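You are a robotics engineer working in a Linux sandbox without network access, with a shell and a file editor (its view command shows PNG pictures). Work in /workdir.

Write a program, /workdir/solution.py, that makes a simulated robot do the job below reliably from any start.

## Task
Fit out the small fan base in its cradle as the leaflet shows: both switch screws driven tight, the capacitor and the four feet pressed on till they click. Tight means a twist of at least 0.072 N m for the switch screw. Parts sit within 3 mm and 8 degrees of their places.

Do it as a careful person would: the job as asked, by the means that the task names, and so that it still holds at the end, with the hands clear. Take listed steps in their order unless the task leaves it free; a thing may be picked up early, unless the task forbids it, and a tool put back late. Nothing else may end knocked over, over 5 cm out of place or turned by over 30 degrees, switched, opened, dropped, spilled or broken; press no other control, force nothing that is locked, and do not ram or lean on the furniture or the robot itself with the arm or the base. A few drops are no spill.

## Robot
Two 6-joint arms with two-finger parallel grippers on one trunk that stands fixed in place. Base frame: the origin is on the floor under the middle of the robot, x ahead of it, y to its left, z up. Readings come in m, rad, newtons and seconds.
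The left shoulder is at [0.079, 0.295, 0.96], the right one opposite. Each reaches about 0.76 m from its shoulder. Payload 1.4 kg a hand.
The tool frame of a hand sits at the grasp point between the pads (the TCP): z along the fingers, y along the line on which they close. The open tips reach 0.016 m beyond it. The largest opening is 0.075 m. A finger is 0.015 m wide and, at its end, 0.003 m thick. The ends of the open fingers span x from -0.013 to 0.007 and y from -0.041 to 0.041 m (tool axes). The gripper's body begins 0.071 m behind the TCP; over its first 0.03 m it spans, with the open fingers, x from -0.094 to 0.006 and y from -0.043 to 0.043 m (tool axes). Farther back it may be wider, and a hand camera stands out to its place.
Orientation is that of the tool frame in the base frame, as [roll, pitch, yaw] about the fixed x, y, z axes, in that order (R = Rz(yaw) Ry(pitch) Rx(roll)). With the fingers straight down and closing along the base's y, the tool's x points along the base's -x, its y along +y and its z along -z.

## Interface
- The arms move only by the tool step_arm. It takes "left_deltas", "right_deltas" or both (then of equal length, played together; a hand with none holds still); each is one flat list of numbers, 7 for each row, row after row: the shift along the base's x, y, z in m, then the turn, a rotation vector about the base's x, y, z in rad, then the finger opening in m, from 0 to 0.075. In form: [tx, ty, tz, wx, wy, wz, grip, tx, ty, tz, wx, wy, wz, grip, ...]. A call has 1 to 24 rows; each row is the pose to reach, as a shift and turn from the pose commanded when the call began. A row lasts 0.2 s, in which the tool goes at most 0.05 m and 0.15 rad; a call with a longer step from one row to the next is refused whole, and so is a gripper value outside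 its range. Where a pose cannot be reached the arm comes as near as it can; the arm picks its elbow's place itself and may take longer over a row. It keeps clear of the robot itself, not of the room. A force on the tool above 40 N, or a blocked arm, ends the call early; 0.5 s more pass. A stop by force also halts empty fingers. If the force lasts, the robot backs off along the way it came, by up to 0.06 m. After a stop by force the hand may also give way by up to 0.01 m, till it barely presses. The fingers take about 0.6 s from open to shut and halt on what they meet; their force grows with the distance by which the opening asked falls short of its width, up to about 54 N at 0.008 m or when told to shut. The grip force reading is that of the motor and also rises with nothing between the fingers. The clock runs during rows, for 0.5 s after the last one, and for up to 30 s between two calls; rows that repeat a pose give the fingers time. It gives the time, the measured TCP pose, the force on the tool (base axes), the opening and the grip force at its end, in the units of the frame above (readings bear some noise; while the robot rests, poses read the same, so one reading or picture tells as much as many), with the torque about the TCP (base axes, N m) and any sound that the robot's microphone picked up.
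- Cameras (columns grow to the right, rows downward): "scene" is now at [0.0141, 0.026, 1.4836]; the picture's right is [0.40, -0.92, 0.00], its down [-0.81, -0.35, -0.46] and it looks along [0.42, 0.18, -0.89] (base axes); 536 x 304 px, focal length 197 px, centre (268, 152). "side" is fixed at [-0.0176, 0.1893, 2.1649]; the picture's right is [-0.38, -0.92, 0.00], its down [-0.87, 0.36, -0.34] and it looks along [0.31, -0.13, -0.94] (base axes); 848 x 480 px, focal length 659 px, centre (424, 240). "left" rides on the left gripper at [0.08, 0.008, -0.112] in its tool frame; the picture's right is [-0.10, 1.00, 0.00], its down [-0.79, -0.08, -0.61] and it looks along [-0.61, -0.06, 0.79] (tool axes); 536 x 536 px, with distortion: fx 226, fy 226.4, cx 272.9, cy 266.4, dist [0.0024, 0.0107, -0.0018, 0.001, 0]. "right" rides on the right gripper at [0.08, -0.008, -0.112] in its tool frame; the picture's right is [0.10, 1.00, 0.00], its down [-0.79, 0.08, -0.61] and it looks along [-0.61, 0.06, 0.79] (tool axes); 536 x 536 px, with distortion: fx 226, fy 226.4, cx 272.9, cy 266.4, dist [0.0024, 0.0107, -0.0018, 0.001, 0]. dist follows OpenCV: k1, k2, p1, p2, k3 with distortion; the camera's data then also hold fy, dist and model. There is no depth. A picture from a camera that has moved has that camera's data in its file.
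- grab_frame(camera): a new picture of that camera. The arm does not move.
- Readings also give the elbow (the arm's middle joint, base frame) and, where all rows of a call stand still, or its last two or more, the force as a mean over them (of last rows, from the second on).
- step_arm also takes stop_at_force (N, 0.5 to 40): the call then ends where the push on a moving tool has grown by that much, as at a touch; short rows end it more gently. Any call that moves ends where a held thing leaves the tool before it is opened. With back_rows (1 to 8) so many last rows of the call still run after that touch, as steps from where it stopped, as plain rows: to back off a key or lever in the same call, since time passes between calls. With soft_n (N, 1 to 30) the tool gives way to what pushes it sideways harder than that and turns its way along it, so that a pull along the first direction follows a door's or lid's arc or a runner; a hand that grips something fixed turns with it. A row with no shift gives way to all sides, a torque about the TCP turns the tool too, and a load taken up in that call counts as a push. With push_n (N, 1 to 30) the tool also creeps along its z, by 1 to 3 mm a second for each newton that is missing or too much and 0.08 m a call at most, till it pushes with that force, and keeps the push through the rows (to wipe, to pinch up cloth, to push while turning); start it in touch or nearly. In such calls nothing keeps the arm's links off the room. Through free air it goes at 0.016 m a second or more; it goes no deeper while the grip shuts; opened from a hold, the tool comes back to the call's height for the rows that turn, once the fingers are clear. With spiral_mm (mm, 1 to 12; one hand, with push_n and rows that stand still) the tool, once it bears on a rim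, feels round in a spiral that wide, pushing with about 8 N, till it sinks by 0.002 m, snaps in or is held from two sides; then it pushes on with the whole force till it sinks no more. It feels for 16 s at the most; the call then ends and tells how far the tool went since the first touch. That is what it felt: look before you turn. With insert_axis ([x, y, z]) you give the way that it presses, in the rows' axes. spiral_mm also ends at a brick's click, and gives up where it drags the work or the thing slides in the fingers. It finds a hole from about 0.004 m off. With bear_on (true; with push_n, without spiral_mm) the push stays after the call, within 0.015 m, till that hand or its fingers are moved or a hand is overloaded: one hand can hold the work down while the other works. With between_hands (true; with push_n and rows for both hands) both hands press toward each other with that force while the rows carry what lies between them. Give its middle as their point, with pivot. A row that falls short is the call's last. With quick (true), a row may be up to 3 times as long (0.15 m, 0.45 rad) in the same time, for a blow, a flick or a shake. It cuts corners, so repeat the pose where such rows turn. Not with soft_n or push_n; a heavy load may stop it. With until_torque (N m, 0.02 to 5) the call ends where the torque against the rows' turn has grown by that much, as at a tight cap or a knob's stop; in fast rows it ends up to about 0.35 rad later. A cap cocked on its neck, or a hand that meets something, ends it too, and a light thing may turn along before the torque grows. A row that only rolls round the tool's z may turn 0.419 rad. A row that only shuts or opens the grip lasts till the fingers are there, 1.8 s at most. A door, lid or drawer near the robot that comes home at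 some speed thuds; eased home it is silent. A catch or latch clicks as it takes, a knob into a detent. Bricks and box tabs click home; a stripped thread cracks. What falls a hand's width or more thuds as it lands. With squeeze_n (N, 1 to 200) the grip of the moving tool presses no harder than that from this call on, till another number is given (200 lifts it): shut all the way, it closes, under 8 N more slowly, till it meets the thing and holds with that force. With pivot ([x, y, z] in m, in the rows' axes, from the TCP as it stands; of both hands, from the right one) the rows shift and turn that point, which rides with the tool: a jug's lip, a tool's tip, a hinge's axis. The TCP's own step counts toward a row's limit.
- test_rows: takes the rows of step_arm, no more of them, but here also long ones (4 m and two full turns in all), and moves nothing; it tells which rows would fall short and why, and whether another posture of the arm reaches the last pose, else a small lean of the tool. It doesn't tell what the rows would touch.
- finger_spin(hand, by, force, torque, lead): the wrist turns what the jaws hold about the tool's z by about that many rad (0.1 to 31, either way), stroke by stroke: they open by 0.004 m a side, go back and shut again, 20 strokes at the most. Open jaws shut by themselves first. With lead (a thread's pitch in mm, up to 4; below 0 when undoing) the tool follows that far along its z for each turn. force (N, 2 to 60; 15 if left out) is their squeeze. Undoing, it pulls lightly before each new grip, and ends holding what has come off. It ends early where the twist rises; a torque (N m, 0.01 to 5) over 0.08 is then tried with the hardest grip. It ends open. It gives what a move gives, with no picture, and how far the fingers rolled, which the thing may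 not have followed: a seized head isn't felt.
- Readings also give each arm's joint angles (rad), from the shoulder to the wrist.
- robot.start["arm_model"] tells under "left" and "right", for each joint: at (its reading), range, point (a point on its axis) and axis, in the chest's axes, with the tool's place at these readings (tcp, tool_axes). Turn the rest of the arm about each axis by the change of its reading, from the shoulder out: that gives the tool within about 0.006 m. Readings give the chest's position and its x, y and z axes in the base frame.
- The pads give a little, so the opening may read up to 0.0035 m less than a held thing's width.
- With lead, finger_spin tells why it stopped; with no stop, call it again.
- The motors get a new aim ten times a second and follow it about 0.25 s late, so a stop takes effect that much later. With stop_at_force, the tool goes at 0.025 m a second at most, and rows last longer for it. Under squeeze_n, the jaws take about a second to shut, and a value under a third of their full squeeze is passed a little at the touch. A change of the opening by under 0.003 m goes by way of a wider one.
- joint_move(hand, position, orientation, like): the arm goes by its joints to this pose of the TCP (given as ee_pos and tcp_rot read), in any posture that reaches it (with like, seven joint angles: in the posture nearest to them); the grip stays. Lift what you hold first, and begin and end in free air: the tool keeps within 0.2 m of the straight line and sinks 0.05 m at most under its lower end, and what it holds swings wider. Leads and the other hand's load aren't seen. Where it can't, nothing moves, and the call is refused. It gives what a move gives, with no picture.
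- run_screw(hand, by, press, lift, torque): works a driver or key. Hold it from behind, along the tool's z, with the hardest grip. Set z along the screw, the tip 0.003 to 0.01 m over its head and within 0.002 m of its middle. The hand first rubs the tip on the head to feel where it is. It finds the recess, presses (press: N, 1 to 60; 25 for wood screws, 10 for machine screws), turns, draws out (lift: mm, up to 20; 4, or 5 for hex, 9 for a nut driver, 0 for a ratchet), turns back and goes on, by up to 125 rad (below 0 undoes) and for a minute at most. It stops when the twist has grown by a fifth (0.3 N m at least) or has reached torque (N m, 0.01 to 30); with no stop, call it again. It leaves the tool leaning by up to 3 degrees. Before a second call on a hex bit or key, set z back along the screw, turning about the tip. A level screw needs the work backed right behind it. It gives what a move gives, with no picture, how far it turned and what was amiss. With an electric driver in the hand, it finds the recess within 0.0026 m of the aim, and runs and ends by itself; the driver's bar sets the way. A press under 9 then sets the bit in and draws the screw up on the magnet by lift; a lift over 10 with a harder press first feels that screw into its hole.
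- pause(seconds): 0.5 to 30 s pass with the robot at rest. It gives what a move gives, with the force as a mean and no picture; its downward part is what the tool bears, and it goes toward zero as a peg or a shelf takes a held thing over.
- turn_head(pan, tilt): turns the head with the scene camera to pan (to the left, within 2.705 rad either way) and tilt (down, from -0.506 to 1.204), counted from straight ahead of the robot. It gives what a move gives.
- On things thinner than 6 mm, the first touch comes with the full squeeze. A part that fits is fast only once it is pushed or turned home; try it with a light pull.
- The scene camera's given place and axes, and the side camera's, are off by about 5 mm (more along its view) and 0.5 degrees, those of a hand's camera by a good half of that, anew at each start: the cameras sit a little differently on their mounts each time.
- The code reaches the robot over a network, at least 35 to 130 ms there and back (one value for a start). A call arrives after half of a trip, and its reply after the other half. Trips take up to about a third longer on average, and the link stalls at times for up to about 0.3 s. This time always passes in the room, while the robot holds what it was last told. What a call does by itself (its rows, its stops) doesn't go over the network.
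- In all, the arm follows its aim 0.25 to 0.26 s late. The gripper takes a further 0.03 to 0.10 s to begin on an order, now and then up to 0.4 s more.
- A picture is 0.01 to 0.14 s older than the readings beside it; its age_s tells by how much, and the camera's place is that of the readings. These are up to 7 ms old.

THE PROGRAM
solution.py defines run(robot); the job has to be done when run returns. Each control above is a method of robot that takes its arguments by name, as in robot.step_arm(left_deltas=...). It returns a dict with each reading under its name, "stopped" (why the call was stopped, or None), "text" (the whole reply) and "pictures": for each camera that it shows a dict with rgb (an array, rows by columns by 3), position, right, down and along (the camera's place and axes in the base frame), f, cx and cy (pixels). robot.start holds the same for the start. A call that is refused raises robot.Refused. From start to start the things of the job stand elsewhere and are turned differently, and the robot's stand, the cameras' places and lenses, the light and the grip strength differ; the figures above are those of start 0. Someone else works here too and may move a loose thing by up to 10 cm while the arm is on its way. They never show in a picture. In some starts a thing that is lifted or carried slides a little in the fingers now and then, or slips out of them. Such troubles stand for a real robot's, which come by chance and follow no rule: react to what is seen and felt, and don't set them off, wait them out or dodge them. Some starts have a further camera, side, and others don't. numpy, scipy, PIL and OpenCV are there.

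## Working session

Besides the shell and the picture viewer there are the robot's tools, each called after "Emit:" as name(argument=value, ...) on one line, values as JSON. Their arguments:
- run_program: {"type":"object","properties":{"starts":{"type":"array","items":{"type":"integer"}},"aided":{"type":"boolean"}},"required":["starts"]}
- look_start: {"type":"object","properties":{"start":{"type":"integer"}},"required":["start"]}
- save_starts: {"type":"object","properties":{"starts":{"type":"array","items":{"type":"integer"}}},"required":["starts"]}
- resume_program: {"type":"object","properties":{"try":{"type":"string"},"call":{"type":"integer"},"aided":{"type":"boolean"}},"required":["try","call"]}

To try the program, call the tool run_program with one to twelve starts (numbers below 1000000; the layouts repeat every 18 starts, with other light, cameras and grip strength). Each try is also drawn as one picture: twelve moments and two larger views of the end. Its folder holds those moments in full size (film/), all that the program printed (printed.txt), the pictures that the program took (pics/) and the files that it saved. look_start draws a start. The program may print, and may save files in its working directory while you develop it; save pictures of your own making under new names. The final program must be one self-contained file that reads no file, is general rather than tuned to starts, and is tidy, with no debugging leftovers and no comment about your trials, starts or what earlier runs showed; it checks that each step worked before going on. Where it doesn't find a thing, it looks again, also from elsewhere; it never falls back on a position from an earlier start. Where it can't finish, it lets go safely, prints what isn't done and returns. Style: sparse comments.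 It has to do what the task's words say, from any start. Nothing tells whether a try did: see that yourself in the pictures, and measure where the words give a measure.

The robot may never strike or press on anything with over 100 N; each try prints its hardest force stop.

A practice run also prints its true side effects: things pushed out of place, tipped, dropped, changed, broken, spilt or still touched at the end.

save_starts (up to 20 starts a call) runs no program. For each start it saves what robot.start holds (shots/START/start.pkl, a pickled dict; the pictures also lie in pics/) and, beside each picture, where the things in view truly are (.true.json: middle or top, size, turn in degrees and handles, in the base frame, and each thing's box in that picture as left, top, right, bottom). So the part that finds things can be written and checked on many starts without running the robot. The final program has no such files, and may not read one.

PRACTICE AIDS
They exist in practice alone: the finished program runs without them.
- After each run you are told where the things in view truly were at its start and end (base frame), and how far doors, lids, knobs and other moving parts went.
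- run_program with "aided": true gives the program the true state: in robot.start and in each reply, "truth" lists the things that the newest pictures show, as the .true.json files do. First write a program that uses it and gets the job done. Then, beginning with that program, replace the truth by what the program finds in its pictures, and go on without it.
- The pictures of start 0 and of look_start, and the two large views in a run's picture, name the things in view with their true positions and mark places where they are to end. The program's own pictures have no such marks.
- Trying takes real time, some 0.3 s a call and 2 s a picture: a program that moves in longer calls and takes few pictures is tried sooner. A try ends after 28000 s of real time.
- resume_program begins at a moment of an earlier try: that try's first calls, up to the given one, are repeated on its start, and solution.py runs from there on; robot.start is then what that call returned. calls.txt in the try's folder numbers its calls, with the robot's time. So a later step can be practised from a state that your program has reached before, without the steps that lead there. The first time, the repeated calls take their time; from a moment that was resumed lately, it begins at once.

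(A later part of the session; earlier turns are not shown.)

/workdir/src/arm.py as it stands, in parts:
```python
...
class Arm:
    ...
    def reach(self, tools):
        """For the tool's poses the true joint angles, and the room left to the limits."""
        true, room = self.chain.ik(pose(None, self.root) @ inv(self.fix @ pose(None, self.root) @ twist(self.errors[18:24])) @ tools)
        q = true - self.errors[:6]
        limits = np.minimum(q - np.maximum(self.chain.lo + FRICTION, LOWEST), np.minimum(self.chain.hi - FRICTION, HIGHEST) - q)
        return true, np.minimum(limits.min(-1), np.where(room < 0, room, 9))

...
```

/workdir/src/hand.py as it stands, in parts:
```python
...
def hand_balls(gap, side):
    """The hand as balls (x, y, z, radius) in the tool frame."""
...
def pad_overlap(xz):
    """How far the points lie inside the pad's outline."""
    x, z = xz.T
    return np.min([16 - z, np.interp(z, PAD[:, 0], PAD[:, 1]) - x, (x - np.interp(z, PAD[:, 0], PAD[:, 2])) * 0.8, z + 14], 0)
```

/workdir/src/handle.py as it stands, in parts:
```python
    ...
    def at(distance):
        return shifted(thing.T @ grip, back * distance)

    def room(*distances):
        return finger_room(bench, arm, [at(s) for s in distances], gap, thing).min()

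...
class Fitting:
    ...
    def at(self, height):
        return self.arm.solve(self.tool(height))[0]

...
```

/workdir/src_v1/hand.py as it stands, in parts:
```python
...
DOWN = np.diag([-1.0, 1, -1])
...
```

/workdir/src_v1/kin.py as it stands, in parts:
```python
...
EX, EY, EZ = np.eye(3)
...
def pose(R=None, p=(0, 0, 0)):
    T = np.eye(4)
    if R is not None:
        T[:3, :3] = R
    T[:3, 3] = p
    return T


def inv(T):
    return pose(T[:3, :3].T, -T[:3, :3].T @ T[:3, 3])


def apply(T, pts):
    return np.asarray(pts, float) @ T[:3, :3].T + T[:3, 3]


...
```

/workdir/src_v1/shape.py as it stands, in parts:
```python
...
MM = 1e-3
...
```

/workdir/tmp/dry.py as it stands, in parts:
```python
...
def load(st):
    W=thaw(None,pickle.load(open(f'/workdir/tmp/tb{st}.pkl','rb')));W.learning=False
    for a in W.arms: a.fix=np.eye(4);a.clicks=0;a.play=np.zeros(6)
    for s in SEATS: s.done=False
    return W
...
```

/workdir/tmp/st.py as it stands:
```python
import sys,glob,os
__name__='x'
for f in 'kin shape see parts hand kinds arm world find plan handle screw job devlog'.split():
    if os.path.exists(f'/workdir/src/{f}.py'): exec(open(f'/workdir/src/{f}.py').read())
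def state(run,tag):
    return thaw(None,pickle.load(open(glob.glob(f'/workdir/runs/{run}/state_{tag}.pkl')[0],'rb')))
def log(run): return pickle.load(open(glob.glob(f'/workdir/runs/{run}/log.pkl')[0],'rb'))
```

View /workdir/tmp/top.png

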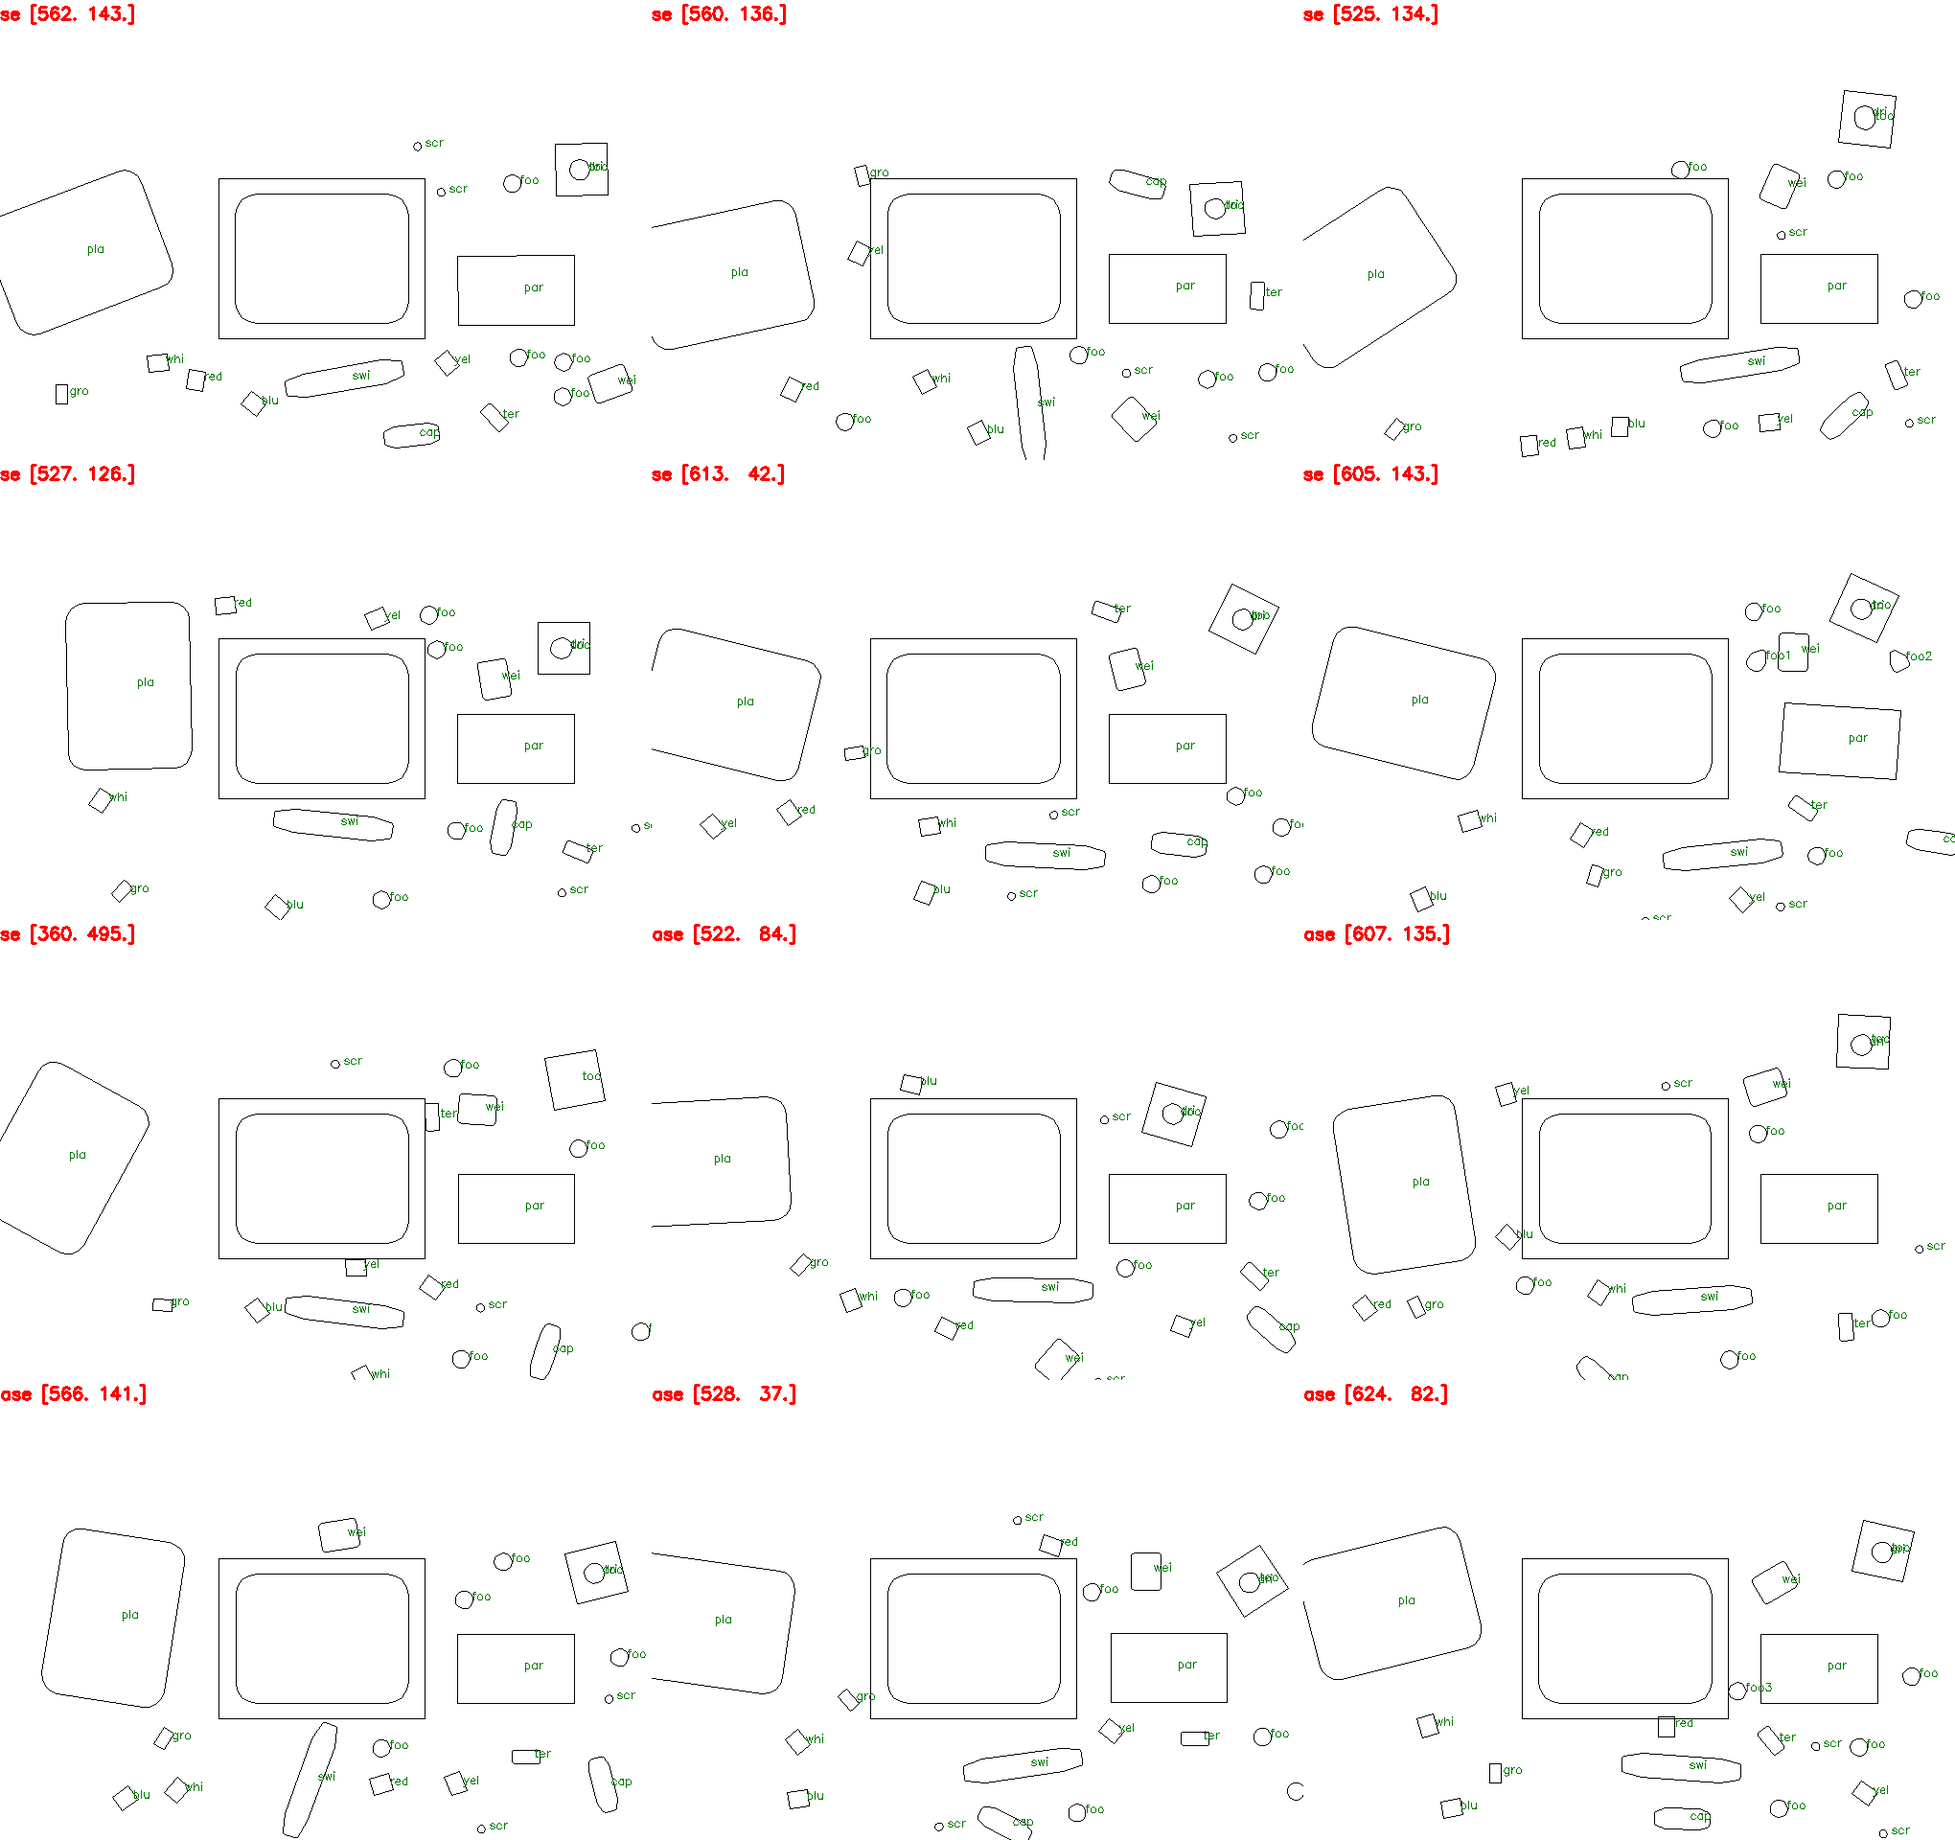

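```bash
cd /workdir && sed -i "s/^def tb(st).*/def tb(st):\n    W=thaw(None,pickle.load(open(f'tmp\/tb{st}.pkl','rb')))\n    for a in W.arms: a.fix=np.eye(4)\n    return W/" tmp/g3.py && time python tmp/g3.py
```

```text
0 screw (130, -111) ['clear -4.0', 'roll 11 lean 54 yaw -17 q2 0.46 (398; best clear 5)']
1 grommet (96, 129) ['roll 0 lean -38 yaw 123 q2 0.79 (168; best clear 5)', 'out']
3 foot (103, -64) ['clear -2.2', 'clear -2.0']
4 red key (131, 112) ['roll 0 lean 38 yaw -28 q2 1.00 (1802; best clear 16)', 'out']
4 yellow key (116, -64) ['clear 0.1', 'roll 33 lean -35 yaw -103 q2 0.71 (2; best clear 3)']
5 terminal (124, -154) ['out', 'roll 0 lean 54 yaw -10 q2 0.56 (81; best clear 5)']
7 foot (124, -149) ['clear -0.2', 'roll -33 lean 53 yaw 49 q2 0.51 (213; best clear 10)']
7 foot (69, -154) ['roll -0 lean 54 yaw 28 q2 0.65 (243; best clear 10)', 'roll -0 lean 50 yaw -21 q2 0.61 (2390; best clear 13)']
9 yellow key (-103, -40) ['roll 0 lean 57 yaw 66 q2 2.43 (14; best clear 5)', 'roll -46 lean 48 yaw 58 q2 0.51 (45; best clear 8)']
12 blue key (109, 72) ['roll 2 lean 56 yaw -67 q2 0.48 (6; best clear 3)', 'clear -6.9']
13 yellow key (98, 138) ['roll -0 lean 57 yaw -35 q2 1.03 (1617; best clear 12)', 'out']
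13 weight (106, -162) ['clear -3.5', 'roll 0 lean 51 yaw -4 q2 0.57 (310; best clear 9)']
13 screw (107, -47) ['clear -3.9', 'clear -36.9']
15 weight (120, -20) ['clear -0.4', 'clear -18.6']
16 screw (137, -51) ['clear -3.0', 'roll -4 lean 52 yaw 44 q2 0.55 (9; best clear 4)']
real	0m18.084s
user	0m31.016s
sys	0m0.124s
```

```bash
cd /workdir && cat > tmp/pinch.py <<'EOF'
def surface(shape, step):
    pts = []
    for face in (f for faces in shape.faces for f in faces):
        n = int(np.linalg.norm(face - face[0], axis=1).max() / step) + 2
        u, v = np.indices((n, n)).reshape(2, -1, 1) / (n - 1)
        pts += [face[0] + u * (a - face[0] + v * (b - a)) for a, b in zip(face[1:], face[2:])]
    pts = np.vstack(pts)
    return pts[np.unique(np.round(pts / step), axis=0, return_index=True)[1]]


def pinch(bench, arm, thing):
    """The best way to nip a thing that no proper grip can get at, as (merit, tool pose, width), found by sampling round the best so far."""
    pts = apply(thing.T, surface(thing.shape, thing.shape.ball[3] / 10))
    top, size, rng = np.r_[thing.at[:2], pts[:, 2].max() - 0.003], thing.shape.ball[3], bench.rng
    heading = math.atan2(*(top - arm.root)[1::-1])

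    def rate(x):
        R = Rotation.from_euler('ZYX', x[:, :3] + (heading, 0, 0)).as_matrix() @ DOWN
        tools = np.tile(np.eye(4), (len(x), 1, 1))
        tools[:, :3, :3], tools[:, :3, 3] = R, top + x[:, 3:] * size - R[:, :, 2] * 0.012
        q, spare = arm.reach(tools)
        merit, width, info = np.minimum(0, spare - 0.02) * 100 - 50, np.zeros(len(x)), np.zeros((len(x), 4))
        for k in np.argsort(-spare)[:np.sum(spare > 0)][:400]:
            p = apply(inv(tools[k]), pts) / MM
            inside = pad_overlap(p[:, ::2])
            if (inside > 0).sum() > 3:
                a, b = (p[inside > 0][np.argsort(s * p[inside > 0, 1])[:3]].mean(0) for s in (1, -1))
                near = p[inside > -3, 1]
                tools[k] = tools[k] @ pose(None, EY * (near.max() + near.min()) / 2 * MM)
                width[k] = np.ptp(near) * MM
                middle = (a[1] + b[1]) / 2
                bite = min(inside[s * (p[:, 1] - middle) > 0.36 * np.ptp(p[:, 1][inside > -6])].max(initial=-3) for s in (1, -1))
                axes = abs(tools[k][:3, 1] @ thing.T[:3, :3])
                askew = math.acos(min(1, max(math.hypot(*axes[:2]), axes[2]) if thing.kind.round else axes.max()))
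                info[k, :2] = bite, askew
                merit[k] = min(bite, 4) - 3 * max(0, 2.5 - bite) - (askew / 0.4) ** 2 - 20 * max(0, askew - 0.55) - 4 * max(0, 0.65 - q[k, 2])
        spare = arm.reach(tools)[1]
        gaps = np.ceil(width / 0.002) * 2 + 4
        for gap in np.unique(gaps[width > 0]):
            some = (gaps == gap) & (width > 0)
            clear = bench.room(arm, tools[some], hand_balls(int(gap), arm.side), but=thing, alone=True) / MM
            merit[some] += np.minimum(clear, 2) + 0.3 * np.minimum(clear, 6) + np.minimum(0, spare[some] - 0.02) * 100
            info[some, 2] = clear
        info[:, 3] = q[:, 2]
        return merit, tools, width, info

    x = rng.uniform(-1, 1, (40000, 6)) * (3.1, 1.2, 0.7, 0.4, 0.4, 0.1)
    R = Rotation.from_euler('ZYX', x[:, :3] + (heading, 0, 0)).as_matrix() @ DOWN
    T = np.tile(np.eye(4), (len(x), 1, 1));T[:, :3, :3], T[:, :3, 3] = R, top + x[:, 3:] * size - R[:, :, 2] * 0.012
    x = x[arm.reach(T)[1] > 0][:400]
    if not len(x): return None
    merit = rate(x)[0]
    for spread in np.geomspace(0.25, 0.02, 12):
        keep = np.argsort(-merit)[:max(5, int(spread * 160))]
        new = x[rng.choice(keep, 300)] + rng.normal(0, spread, (300, 6)) * (1, 0.6, 1, 1, 1, 0.6)
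        x, merit = np.vstack([x[keep], new]), np.r_[merit[keep], rate(new)[0]]
    x = x[[merit.argmax()]]
    return [r[0] for r in rate(x)] + [x[0]]
EOF
cat > tmp/g5.py <<'EOF'
import sys;args=sys.argv[1:];sys.argv=sys.argv[:1]
exec(open('/workdir/tmp/dry.py').read());exec(open('tmp/pinch.py').read())
HARD=[(0,130,-111),(1,96,129),(3,103,-64),(4,131,112),(4,116,-64),(5,124,-154),(7,124,-149),(7,69,-154),(9,-103,-40),(12,109,72),(13,98,138),(13,106,-162),(13,107,-47),(15,120,-20),(16,137,-51)]
for st,x,y in HARD[int(args[0])::2]:
    W=load(st);W.clutter=None;t=min(W.things,key=lambda t:np.linalg.norm(apply(inv(W.base),t.at)[:2]*1e3-(x,y)));t0=time.time()
    for a in W.arms:
        r=pinch(W,a,t)
        if r is None or r[0]<-15: continue
        m,T,w,info,p=r;b=hand_balls(int(np.ceil(w/0.002)*2+4),a.side);d=[W.room(a,T,b[i:i+1],but=t,alone=True)[0] for i in range(len(b))]
        print(st,t.name,(x,y),a.name,'merit %.1f w %.0f bite %.1f askew %.2f clear %.1f q2 %.2f'%(m,w*1e3,*info),'yaw lean roll',np.degrees(p[:3]).round(),'ball',b[np.argmin(d)]*1e3,'%.0fs'%(time.time()-t0),flush=True)
EOF
(OMP_NUM_THREADS=1 python tmp/g5.py 0 > tmp/o1 & OMP_NUM_THREADS=1 python tmp/g5.py 1 > tmp/o2; wait); cat tmp/o1 tmp/o2 | sort -n
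```

```text
0 screw (130, -111) left merit -0.6 w 9 bite 4.3 askew 0.12 clear -3.5 q2 0.65 yaw lean roll [ 47. -55. -12.] ball [ -2.   16.5 -80.   10. ] 1s
0 screw (130, -111) right merit 7.3 w 9 bite 4.0 askew 0.26 clear 6.2 q2 0.64 yaw lean roll [ 43. -52. -25.] ball [  86.   -8. -120.   18.] 2s
1 grommet (96, 129) left merit 7.7 w 23 bite 4.0 askew 0.12 clear 6.0 q2 0.65 yaw lean roll [-75. -48.   8.] ball [ -4.3 -16.5  16.    0. ] 1s
3 foot (103, -64) left merit 3.3 w 21 bite 3.9 askew 0.13 clear -0.4 q2 0.65 yaw lean roll [ -1. -33.   9.] ball [  7.9 -29.5 -38.    0. ] 1s
3 foot (103, -64) right merit 0.5 w 20 bite 4.7 askew 0.00 clear -2.5 q2 0.61 yaw lean roll [ 42. -56.  -0.] ball [ 6.2 15.6 10.   0. ] 2s
4 red key (131, 112) left merit 7.7 w 24 bite 4.3 askew 0.12 clear 6.4 q2 0.78 yaw lean roll [ 10. -30.  -8.] ball [  86.    8. -120.   18.] 1s
4 yellow key (116, -64) left merit 1.8 w 25 bite 4.0 askew 0.43 clear -0.8 q2 0.86 yaw lean roll [ 48. -27. -27.] ball [  8.7  15.  -46.    0. ] 1s
4 yellow key (116, -64) right merit 4.0 w 22 bite 4.0 askew 0.57 clear 2.4 q2 0.55 yaw lean roll [-101.   27.   33.] ball [  7.9 -29.5 -38.    0. ] 2s
5 terminal (124, -154) right merit 6.0 w 18 bite 4.1 askew 0.34 clear 2.6 q2 0.64 yaw lean roll [ 55. -53. -20.] ball [ 5.8 14.5 16.   0. ] 1s
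7 foot (124, -149) left merit -3.4 w 22 bite 4.2 askew 0.52 clear -4.4 q2 0.69 yaw lean roll [ 72. -47. -47.] ball [ -2.  33. -80.  10.] 1s
7 foot (124, -149) right merit 6.4 w 22 bite 4.2 askew 0.47 clear 6.0 q2 0.64 yaw lean roll [ 68. -48. -43.] ball [  7.5  29.3 -34.    0. ] 2s
7 foot (69, -154) left merit 7.3 w 21 bite 4.0 askew 0.16 clear 4.8 q2 0.75 yaw lean roll [-63. -29.  37.] ball [  5.8 -15.5  16.    0. ] 1s
7 foot (69, -154) right merit 7.5 w 20 bite 4.0 askew 0.09 clear 5.2 q2 0.65 yaw lean roll [-93.  -0.  35.] ball [  5.8 -15.5  16.    0. ] 2s
9 yellow key (-103, -40) left merit 7.0 w 14 bite 4.1 askew 0.16 clear 4.0 q2 2.37 yaw lean roll [-68.  -0.   8.] ball [-3.7 13.1  7.   0. ] 1s
9 yellow key (-103, -40) right merit 4.5 w 26 bite 3.8 askew 0.53 clear 3.0 q2 0.58 yaw lean roll [-62. -45.  44.] ball [  86.   -8. -120.   18.] 2s
12 blue key (109, 72) left merit 6.3 w 24 bite 4.0 askew 0.35 clear 3.9 q2 0.63 yaw lean roll [ 15. -25. -21.] ball [  9.6 -36.2 -60.    0. ] 1s
12 blue key (109, 72) right merit -11.5 w 25 bite 5.0 askew 0.55 clear -10.5 q2 0.66 yaw lean roll [ 76. -45. -47.] ball [  9.6  37.2 -60.    0. ] 2s
13 screw (107, -47) left merit -4.1 w 9 bite 3.2 askew 0.31 clear -4.5 q2 0.45 yaw lean roll [-41. -41.  24.] ball [  6.7 -19.9 -26.    0. ] 1s
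13 weight (106, -162) left merit -7.4 w 48 bite 2.6 askew 0.43 clear -6.5 q2 0.55 yaw lean roll [ 39. -57. -20.] ball [-30.  41. -80.  10.] 1s
13 weight (106, -162) right merit 7.7 w 44 bite 4.0 askew 0.11 clear 6.0 q2 0.66 yaw lean roll [-14. -47.   6.] ball [  86.   -8. -120.   18.] 2s
13 yellow key (98, 138) left merit 7.2 w 20 bite 4.1 askew 0.26 clear 5.4 q2 0.69 yaw lean roll [ 17. -40. -15.] ball [ 5.8 15.5 16.   0. ] 1s
15 weight (120, -20) left merit 3.1 w 47 bite 4.0 askew 0.21 clear -0.5 q2 0.70 yaw lean roll [ 35. -37. -15.] ball [ -2.   0. -80.  10.] 1s
16 screw (137, -51) left merit -2.0 w 10 bite 4.2 askew 0.37 clear -3.9 q2 0.65 yaw lean roll [-68. -42.  29.] ball [ -2. -33. -80.  10.] 1s
16 screw (137, -51) right merit 6.2 w 9 bite 4.6 askew 0.28 clear 2.3 q2 0.66 yaw lean roll [ 80. -53. -27.] ball [  86.   -8. -120.   18.] 2s
```

```bash
cd /workdir && wc -l src/*.py && cat build.sh && cat src/kin.py src/shape.py src/see.py
```

```text
   259 src/arm.py
    31 src/devarm.py
   118 src/devlog.py
   298 src/find.py
    55 src/hand.py
   376 src/handle.py
   138 src/kin.py
    84 src/kinds.py
   115 src/parts.py
   123 src/plan.py
   349 src/screw.py
   160 src/see.py
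   107 src/shape.py
   214 src/world.py
  2427 total
#!/bin/bash
cd /workdir; cat src/{kin,shape,see,parts,hand,kinds,arm,world}.py $(ls src/{find,plan,handle,screw,job}.py 2>/dev/null) "$@" > solution.py; python -c "import ast;ast.parse(open('solution.py').read())"
import copy
import functools
import itertools
import math

import numpy as np
import cv2
from scipy import ndimage
from scipy.linalg import block_diag
from scipy.spatial import ConvexHull
from scipy.spatial.distance import cdist
from scipy.spatial.transform import Rotation

EX, EY, EZ = np.eye(3)
HANDS = ('left', 'right')


def rot(v):
    return cv2.Rodrigues(np.array(v, float))[0]


def rotvec(R):
    return Rotation.from_matrix(R).as_rotvec()


def pose(R=None, p=(0, 0, 0)):
    T = np.eye(4)
    if R is not None:
        T[:3, :3] = R
    T[:3, 3] = p
    return T


def inv(T):
    return pose(T[:3, :3].T, -T[:3, :3].T @ T[:3, 3])


def apply(T, pts):
    return np.asarray(pts, float) @ T[:3, :3].T + T[:3, 3]


def unit(v):
    v = np.asarray(v, float)
    return v / (np.linalg.norm(v) + 1e-12)


def wrap(a, period=2 * math.pi):
    return (a + period / 2) % period - period / 2


def yaw_of(T):
    return math.atan2(T[1, 0], T[0, 0])


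def flat(x, y, z, yaw=0.0):
    return pose(rot(EZ * yaw), (x, y, z))


def shifted(T, d):
    return pose(T[:3, :3], T[:3, 3] + np.asarray(d, float))


def between(A, B, s):
    return pose(rot(s * rotvec(B[:3, :3] @ A[:3, :3].T)) @ A[:3, :3], A[:3, 3] + s * (B[:3, 3] - A[:3, 3]))


def twist(x):
    return pose(rot(x[3:]), x[:3])


def untwist(T):
    return np.r_[T[:3, 3], rotvec(T[:3, :3])]


def adjoint(T):
    R = T[:3, :3]
    return np.block([[R, np.cross(T[:3, 3], R.T).T], [np.zeros((3, 3)), R]])


class Chain:
    """One arm's joints, unwound to their zero readings, in the base frame."""

    def __init__(self, start, hand):
        m = start['arm_model'][hand]
        keep = [0, 1, 3, 4, 5, 6]
        P = np.array(m['point'], float)[keep]
        A = np.array(m['axis'], float)[keep]
        T = pose(np.array(m['tool_axes'], float).T, m['tcp'])
        for i, a in enumerate(np.array(m['at'])[keep]):
            R = rot(-unit(A[i]) * a)
            M = pose(R, P[i] - R @ P[i])
            P[i + 1:], A[i + 1:], T = apply(M, P[i + 1:]), A[i + 1:] @ R.T, M @ T
        up = np.array([0, 0, round(start['chest position'][2], 3)])
        self.P, self.A = np.round(P, 3) + up, np.round(A)
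        self.home = pose(np.round(T[:3, :3]), np.round(T[:3, 3], 4) + up)
        self.lo, self.hi = np.array(m['range'], float)[keep].T
        self.side = 1 if hand == 'left' else -1
        self.wrist = np.array([self.P[3, 0], self.P[0, 1], self.P[4, 2]])
        self.wrist_in_tool = apply(inv(self.home), self.wrist)

    def frames(self, q):
        M, out = np.eye(4), []
        for p, a, x in zip(self.P, self.A, q):
            R = rot(a * x)
            M = M @ pose(R, p - R @ p)
            out.append(M)
        return out

    def fk(self, q):
        return self.frames(q)[-1] @ self.home

    def jacobian(self, q):
        F = self.frames(q)
        tip = (F[-1] @ self.home)[:3, 3]
        ax = np.array([M[:3, :3] @ a for M, a in zip(F, self.A)])
        at = np.array([apply(M, p) for M, p in zip(F, self.P)])
        return np.vstack([np.cross(ax, tip - at).T, ax.T])

    def ik(self, T):
        """Elbow-up joint angles for tool poses, and the room left to the nearest limit (below 0: out of reach)."""
        R = T[..., :3, :3]
        W = R @ self.wrist_in_tool + T[..., :3, 3] - self.P[0]
        az = np.arctan2(W[..., 1], W[..., 0])
        cos, sin = np.cos(az)[..., None], np.sin(az)[..., None]
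        ahead, aside, up = cos * R[..., 0, :] + sin * R[..., 1, :], cos * R[..., 1, :] - sin * R[..., 0, :], R[..., 2, :]
        pitch = np.arctan2(ahead[..., 2], up[..., 2]) % (2 * math.pi)
        upper, fore = self.P[2] - self.P[1], self.P[3] - self.P[2]
        a, b, c = upper[2], math.hypot(fore[0], fore[2]), self.P[4, 2] - self.P[3, 2]
        r = np.hypot(W[..., 0], W[..., 1]) - (self.P[1, 0] - self.P[0, 0]) - c * np.sin(pitch)
        h = W[..., 2] + self.P[0, 2] - self.P[1, 2] - c * np.cos(pitch)
        d = np.hypot(r, h)
        bend = np.arccos(np.clip((d * d - a * a - b * b) / (2 * a * b), -1, 1))
        shoulder = np.arctan2(r, h) - np.arctan2(b * np.sin(bend), a + b * np.cos(bend))
        elbow = bend - math.atan2(fore[0], fore[2])
        S = (np.cos(pitch)[..., None] * ahead - np.sin(pitch)[..., None] * up) @ self.home[:3, :3].T
        swing = np.arccos(np.clip(-self.side * aside[..., 2], -1, 1))
        q = np.stack([az * self.A[0, 2], shoulder, elbow, pitch - shoulder - elbow, swing, np.arctan2(S[..., 2], S[..., 0])], -1)
        return q, np.minimum(np.minimum(q - self.lo, self.hi - q).min(-1), (a + b - d) * 20)


# ---------------------------------------------------------------- shapes (dimensions in mm)

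MM = 1e-3


def rect(w, d, r=0.0, at=(0, 0)):
    if r <= 0:
        return np.array([[w, -d], [w, d], [-w, d], [-w, -d]]) / 2 + at
    a = np.linspace(0, math.pi / 2, 5)
    arcs = [np.c_[sx * (w / 2 - r) + r * np.cos(a + k * math.pi / 2), sy * (d / 2 - r) + r * np.sin(a + k * math.pi / 2)]
            for k, (sx, sy) in enumerate([(1, 1), (-1, 1), (-1, -1), (1, -1)])]
    return np.vstack(arcs) + at


def disc(d, at=(0, 0), n=16):
    a = np.arange(n) * 2 * math.pi / n
    return np.c_[np.cos(a), np.sin(a)] * d / 2 * 2 / (1 + math.cos(math.pi / n)) + at


class Shape:
    """Convex solids, and points along the edges that a camera can see."""

    def __init__(self, step=2.0, tone=None):
        self.step, self.tone, self.solids, self.faces, self.rows = step, tone, [], [], []

    def edge(self, a, b, n1, n2, outline_only):
        """The face with the normal n1 lies to the left of the way from a to b."""
        k = max(1, round(np.linalg.norm(b - a) / self.step + 0.013))
        for s in (np.arange(k) + 0.5) / k:
            self.rows.append(np.r_[(a + s * (b - a)) * MM, unit(b - a), n1, n2, outline_only])

    def prism(self, low, z0, z1, high=None, T=None, edges='tbs', solid=True, inward=False):
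        """edges: t, b, s for the top, bottom and sides; a capital takes them only where they form an outline."""
        T = np.eye(4) if T is None else T
        high = low if high is None else high
        n = len(low)
        A, B = apply(T, np.c_[low, np.full(n, z0)]), apply(T, np.c_[high, np.full(n, z1)])
        A2, B2, up = np.roll(A, -1, 0), np.roll(B, -1, 0), T[:3, 2]
        N = np.cross(B2 - A, B - A2)
        N *= (-1 if inward else 1) / np.linalg.norm(N, axis=1)[:, None]
        for i in range(n):
            if 't' in edges.lower():
                self.edge(*(B[i], B2[i])[::-1 if inward else 1], up, N[i], 'T' in edges)
            if 'b' in edges.lower():
                self.edge(*(A2[i], A[i])[::-1 if inward else 1], -up, N[i], 'B' in edges)
            if 's' in edges.lower():
                self.edge(A[i], B[i], N[i - 1], N[i], 'S' in edges or N[i - 1] @ N[i] > 0.8)
        if solid:
            normals = np.vstack([N, up, -up])
            self.solids.append(np.c_[normals, np.sum(normals * np.vstack([A, B[0], A[0]]), 1) * MM])
            self.faces.append([np.array([A[i], A2[i], B2[i], B[i]]) * MM for i in range(n)] + [B * MM, A[::-1] * MM])
        return self

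    def mark(self, poly, z, T=None):
        T = np.eye(4) if T is None else T
        A = apply(T, np.c_[poly, np.full(len(poly), z)])
        for a, b in zip(A, np.roll(A, -1, 0)):
            self.edge(b, a, T[:3, 2], T[:3, 2], False)
        return self

    def done(self):
        E = np.array(self.rows).reshape(-1, 13)
        self.P, self.tan, self.n1, self.n2, self.outline = E[:, :3], E[:, 3:6], E[:, 6:9], E[:, 9:12], E[:, 12] > 0
        self.corners = [np.vstack(f[-2:]) for f in self.faces]
        self.hull = np.vstack(self.corners)
        balls = [np.r_[(c.max(0) + c.min(0)) / 2, np.linalg.norm(c - (c.max(0) + c.min(0)) / 2, axis=1).max()] for c in self.corners + [self.hull]]
        self.balls, self.ball = np.array(balls[:-1]), balls[-1]
        pts = np.vstack([self.hull, self.P])
        self.skin = pts[np.unique(np.round(pts / max(0.004, self.ball[3] / 7)), axis=0, return_index=True)[1]]
        return self

    def blocks(self, pts, eye, grow=0.0):
        """Which of the points are hidden from the eye."""
        hid = np.zeros(len(pts), bool)
        ray = eye - pts
        length = np.linalg.norm(ray, axis=1)
        ray = ray / length[:, None]
        for planes, ball in zip(self.solids, self.balls):
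            to = ball[:3] - pts
            along = np.sum(to * ray, 1)
            near = np.nonzero((np.sum(to * to, 1) - np.maximum(along, 0) ** 2 < (ball[3] + 2 * abs(grow)) ** 2) & ~hid)[0]
            if len(near):
                rate = ray[near] @ planes[:, :3].T
                t = (planes[:, 3] + grow - pts[near] @ planes[:, :3].T) / np.where(abs(rate) < 1e-9, 1e-9, rate)
                enter = np.where(rate <= -1e-9, t, 0).max(1).clip(0)
                leave = np.minimum(np.where(rate > -1e-9, t, 9).min(1), length[near])
                hid[near] = leave > enter
        return hid

    def seen(self, eye):
        ray = eye - self.P
        ray /= np.linalg.norm(ray, axis=1)[:, None]
        f1, f2 = np.sum(ray * self.n1, 1), np.sum(ray * self.n2, 1)
        idx = np.nonzero(np.where(self.outline, (f1 > 0) != (f2 > 0), np.maximum(f1, f2) > 0.05))[0]
        return idx[~self.blocks(self.P[idx] + ray[idx] * 4e-4, eye, -5e-5)]

    def depth(self, pts):
        """Signed distance of the points from the solids (never more than the true one)."""
        low, high = self.hull.min(0), self.hull.max(0)
        d = np.linalg.norm(np.maximum(np.maximum(low - pts, pts - high), 0), axis=1)
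        near = d < 0.03
        if near.any():
            close = pts[near].T
            d[near] = np.min([(planes[:, :3] @ close - planes[:, 3:]).max(0) for planes in self.solids], 0)
        return d


# ---------------------------------------------------------------- pictures

class View:
    """A picture, its camera's pose T and the shapes that may hide things in it."""

    def __init__(self, pic):
        self.rgb = pic['rgb']
        self.f = np.array([pic['f'], pic.get('fy', pic['f'])], float)
        self.c = np.array([pic['cx'], pic['cy']], float)
        self.dist = np.array(pic.get('dist', np.zeros(5)), float)
        U, _, V = np.linalg.svd(np.array([pic['right'], pic['down'], pic['along']], float).T)
        self.told = pose(U @ V, pic['position'])
        self.T = self.told.copy()
        self.hiders = []

    def img(self):
        img = cv2.GaussianBlur(self.rgb.astype(np.float32), (0, 0), 0.6)
        return img * np.float32(170 / max(np.percentile(img[::2, ::2], 90), 20))

    def pixels(self, X):
        x, y = (X[:, :2] / np.maximum(X[:, 2:], 1e-3)).clip(-3, 3).T
        k1, k2, p1, p2, k3 = self.dist
        r = x * x + y * y
        g = 1 + r * (k1 + r * (k2 + r * k3))
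        return np.c_[x * g + 2 * p1 * x * y + p2 * (r + 2 * x * x), y * g + p1 * (r + 2 * y * y) + 2 * p2 * x * y] * self.f + self.c

    def project(self, pts):
        return self.pixels(apply(inv(self.T), np.atleast_2d(pts)))

    def rays(self, uv):
        K = np.array([[self.f[0], 0, self.c[0]], [0, self.f[1], self.c[1]], [0, 0, 1]])
        n = cv2.undistortPoints(np.asarray(uv, float).reshape(-1, 1, 2), K, self.dist)[:, 0]
        return np.c_[n, np.ones(len(n))] @ self.T[:3, :3].T

    def on_level(self, uv, z):
        d = self.rays(uv)
        return self.T[:3, 3] + d * ((z - self.T[2, 3]) / np.minimum(d[:, 2], -1e-3))[:, None]

    def inside(self, uv, rim=3):
        h, w = self.rgb.shape[:2]
        return (uv[:, 0] > rim) & (uv[:, 0] < w - 1 - rim) & (uv[:, 1] > rim) & (uv[:, 1] < h - 1 - rim)

    def hidden(self, pts, but=None):
        hid = np.zeros(len(pts), bool)
        for shape, T, grow in self.hiders:
            if T is not but:
                back = inv(T)
                hid |= shape.blocks(apply(back, pts), apply(back, self.T[:3, 3]), grow)
        return hid

    def colours(self, uv):
        uv = np.asarray(uv, np.float32)
        rows = uv.reshape(len(uv), -1, 2)
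        out = cv2.remap(self.img, rows[..., 0], rows[..., 1], cv2.INTER_LINEAR, borderMode=cv2.BORDER_REPLICATE)
        return out.reshape(uv.shape[:-1] + (3,))

    def visible(self, shape, T):
        idx = shape.seen(apply(inv(T), self.T[:3, 3]))
        pts = apply(T, shape.P[idx])
        X = apply(inv(self.T), pts)
        ok = self.inside(self.pixels(X)) & (X[:, 2] > 0.01)
        ok[ok] = ~self.hidden(pts[ok])
        return idx[ok]

    def contour(self, shape, T, idx):
        M = inv(self.T) @ T
        X = apply(M, shape.P[idx])
        uv = self.pixels(X)
        t = self.pixels(X + shape.tan[idx] @ M[:3, :3].T * 1e-4) - uv
        t /= np.linalg.norm(t, axis=1)[:, None] + 1e-12
        facing = np.sum(X * (shape.n1[idx] @ M[:3, :3].T), 1) < 0
        return X, uv, t[:, ::-1] * (-1, 1) * np.where(facing, 1, -1)[:, None]

    def edges(self, uv, n, reach, tone=None):
        """For each point the offset along its normal to the likeliest edge, and that edge's contrast."""
        s = np.arange(-math.ceil(reach * 2) - 2, math.ceil(reach * 2) + 3) * 0.5
        line = uv[:, None] + n[:, None] * s[:, None]
        t = (n[:, ::-1] * (1, -1))[:, None]
        c = (self.colours(line) + self.colours(line + t * 0.8) + self.colours(line - t * 0.8)) / 3
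        fall = c[:, :-2] - c[:, 2:]
        g = np.linalg.norm(fall, axis=2)
        mid, s = g[:, 1:-1], s[2:-2]
        score = np.sqrt(mid) * ((mid >= g[:, :-2]) & (mid > g[:, 2:])) * np.exp(-0.7 * (s / reach) ** 2)
        if tone is not None:
            score *= fall[:, 1:-1] @ tone > 0
        k, i = score.argmax(1), np.arange(len(uv))
        a, b, c = g[i, k], g[i, k + 1], g[i, k + 2]
        return s[k] + 0.25 * (a - c) / np.minimum(a - 2 * b + c, -1e-6), b * (score[i, k] > 0)


class Fit:
    def __init__(self, T, info, share, count, score=0.0):
        self.T, self.info, self.share, self.count, self.score = T, info, share, count, score


def fit_edges(shape, T, views, sigma, reaches=(5, 3, 2, 1.5, 1.5), prior=None):
    """Move a shape onto the pictures' edges. sigma: how far it may stray from the prior, in its own axes."""
    prior = T if prior is None else prior
    shapes = shape if isinstance(shape, list) else [shape] * len(views)
    stiff = np.diag(1 / np.square(sigma)) if np.ndim(sigma) == 1 else sigma
    info, share, count, seen = np.zeros((6, 6)), 0.0, 0, None
    for turn, reach in enumerate(reaches):
        if turn % 2 == 0:
            seen = [v.visible(s, T) for v, s in zip(views, shapes)]
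        J, r, g = [], [], []
        for v, shape, idx in zip(views, shapes, seen):
            if len(idx):
                X, uv, n = v.contour(shape, T, idx)
                off, contrast = v.edges(uv, n, reach, shape.tone)
                m = n * v.f / X[:, 2:]
                m = np.c_[m, -np.sum(m * X[:, :2], 1) / X[:, 2]] @ v.T[:3, :3].T @ T[:3, :3]
                J.append(np.c_[m, np.cross(shape.P[idx], m)])
                r.append(off)
                g.append(contrast)
        if not J:
            return Fit(T, info, 0.0, 0)
        J, r, g = np.vstack(J), np.concatenate(r), np.concatenate(g)
        trust = np.clip((g - 3) / 20, 0, 1)
        x, away = np.zeros(6), untwist(inv(prior) @ T)
        for scale in (0.6 * reach, 0.35 * reach, 0.25 * reach):
            w = trust / (1 + ((r - J @ x) / scale) ** 2) ** 2 / max(0.6, 0.3 * reach) ** 2
            info = J.T @ (J * w[:, None])
            x = np.linalg.solve(info + stiff, J.T @ (w * r) - stiff @ away)
        T = T @ twist(x)
        count = len(r)
        share = float(np.mean((abs(r - J @ x) < 0.8) & (g > 6)))
    away = untwist(inv(prior) @ T)
    return Fit(T, info, share, count, np.sum(trust * np.exp(-((r - J @ x) / 0.7) ** 2) - 0.3) / len(views) - away @ stiff @ away / 4)


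def swing_to_match(shape, T, view, span, rolls=(0.0,)):
    """Turn the camera so that the shape's edges lie on the picture's; the search covers span pixels either way."""
    img = cv2.GaussianBlur(view.img, (0, 0), 1.0)
    gx, gy = cv2.Sobel(img, cv2.CV_32F, 1, 0, scale=0.125), cv2.Sobel(img, cv2.CV_32F, 0, 1, scale=0.125)
    maps = []
    for a in np.arange(8) * math.pi / 8:
        along = np.linalg.norm(gx * math.cos(a) + gy * math.sin(a), axis=2)
        across = np.linalg.norm(gy * math.cos(a) - gx * math.sin(a), axis=2)
        maps.append(cv2.GaussianBlur(np.clip(along - across, 0, 12), (0, 0), 1.2))
    maps = np.pad(np.array(maps), ((0, 0), (1, 1), (1, 1)))
    idx = view.visible(shape, T)
    if len(idx) < 20:
        return view.T
    idx = idx[::max(1, len(idx) // 250)]
    X, uv, n = view.contour(shape, T, idx)
    kind = np.round(np.arctan2(n[:, 1], n[:, 0]) * 8 / math.pi).astype(int) % 8
    aim = unit(X.mean(0))
    a = unit(np.cross(aim, EY))
    steps = np.arange(-span, span + 1, 2.5) / view.f[0]
    best = (-1, None)
    for i, roll in ((i, roll) for i in steps for roll in rolls):
        R = Rotation.from_rotvec(i * a + roll * aim + np.outer(steps, np.cross(aim, a))).as_matrix()
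        px = np.round(view.pixels((X @ R.transpose(0, 2, 1)).reshape(-1, 3))).astype(int).reshape(len(R), -1, 2) + 1
        score = maps[kind, px[..., 1].clip(0, maps.shape[1] - 1), px[..., 0].clip(0, maps.shape[2] - 1)].sum(1)
        if score.max() > best[0]:
            best = score.max(), R[score.argmax()]
    return view.T @ pose(best[1].T)
```

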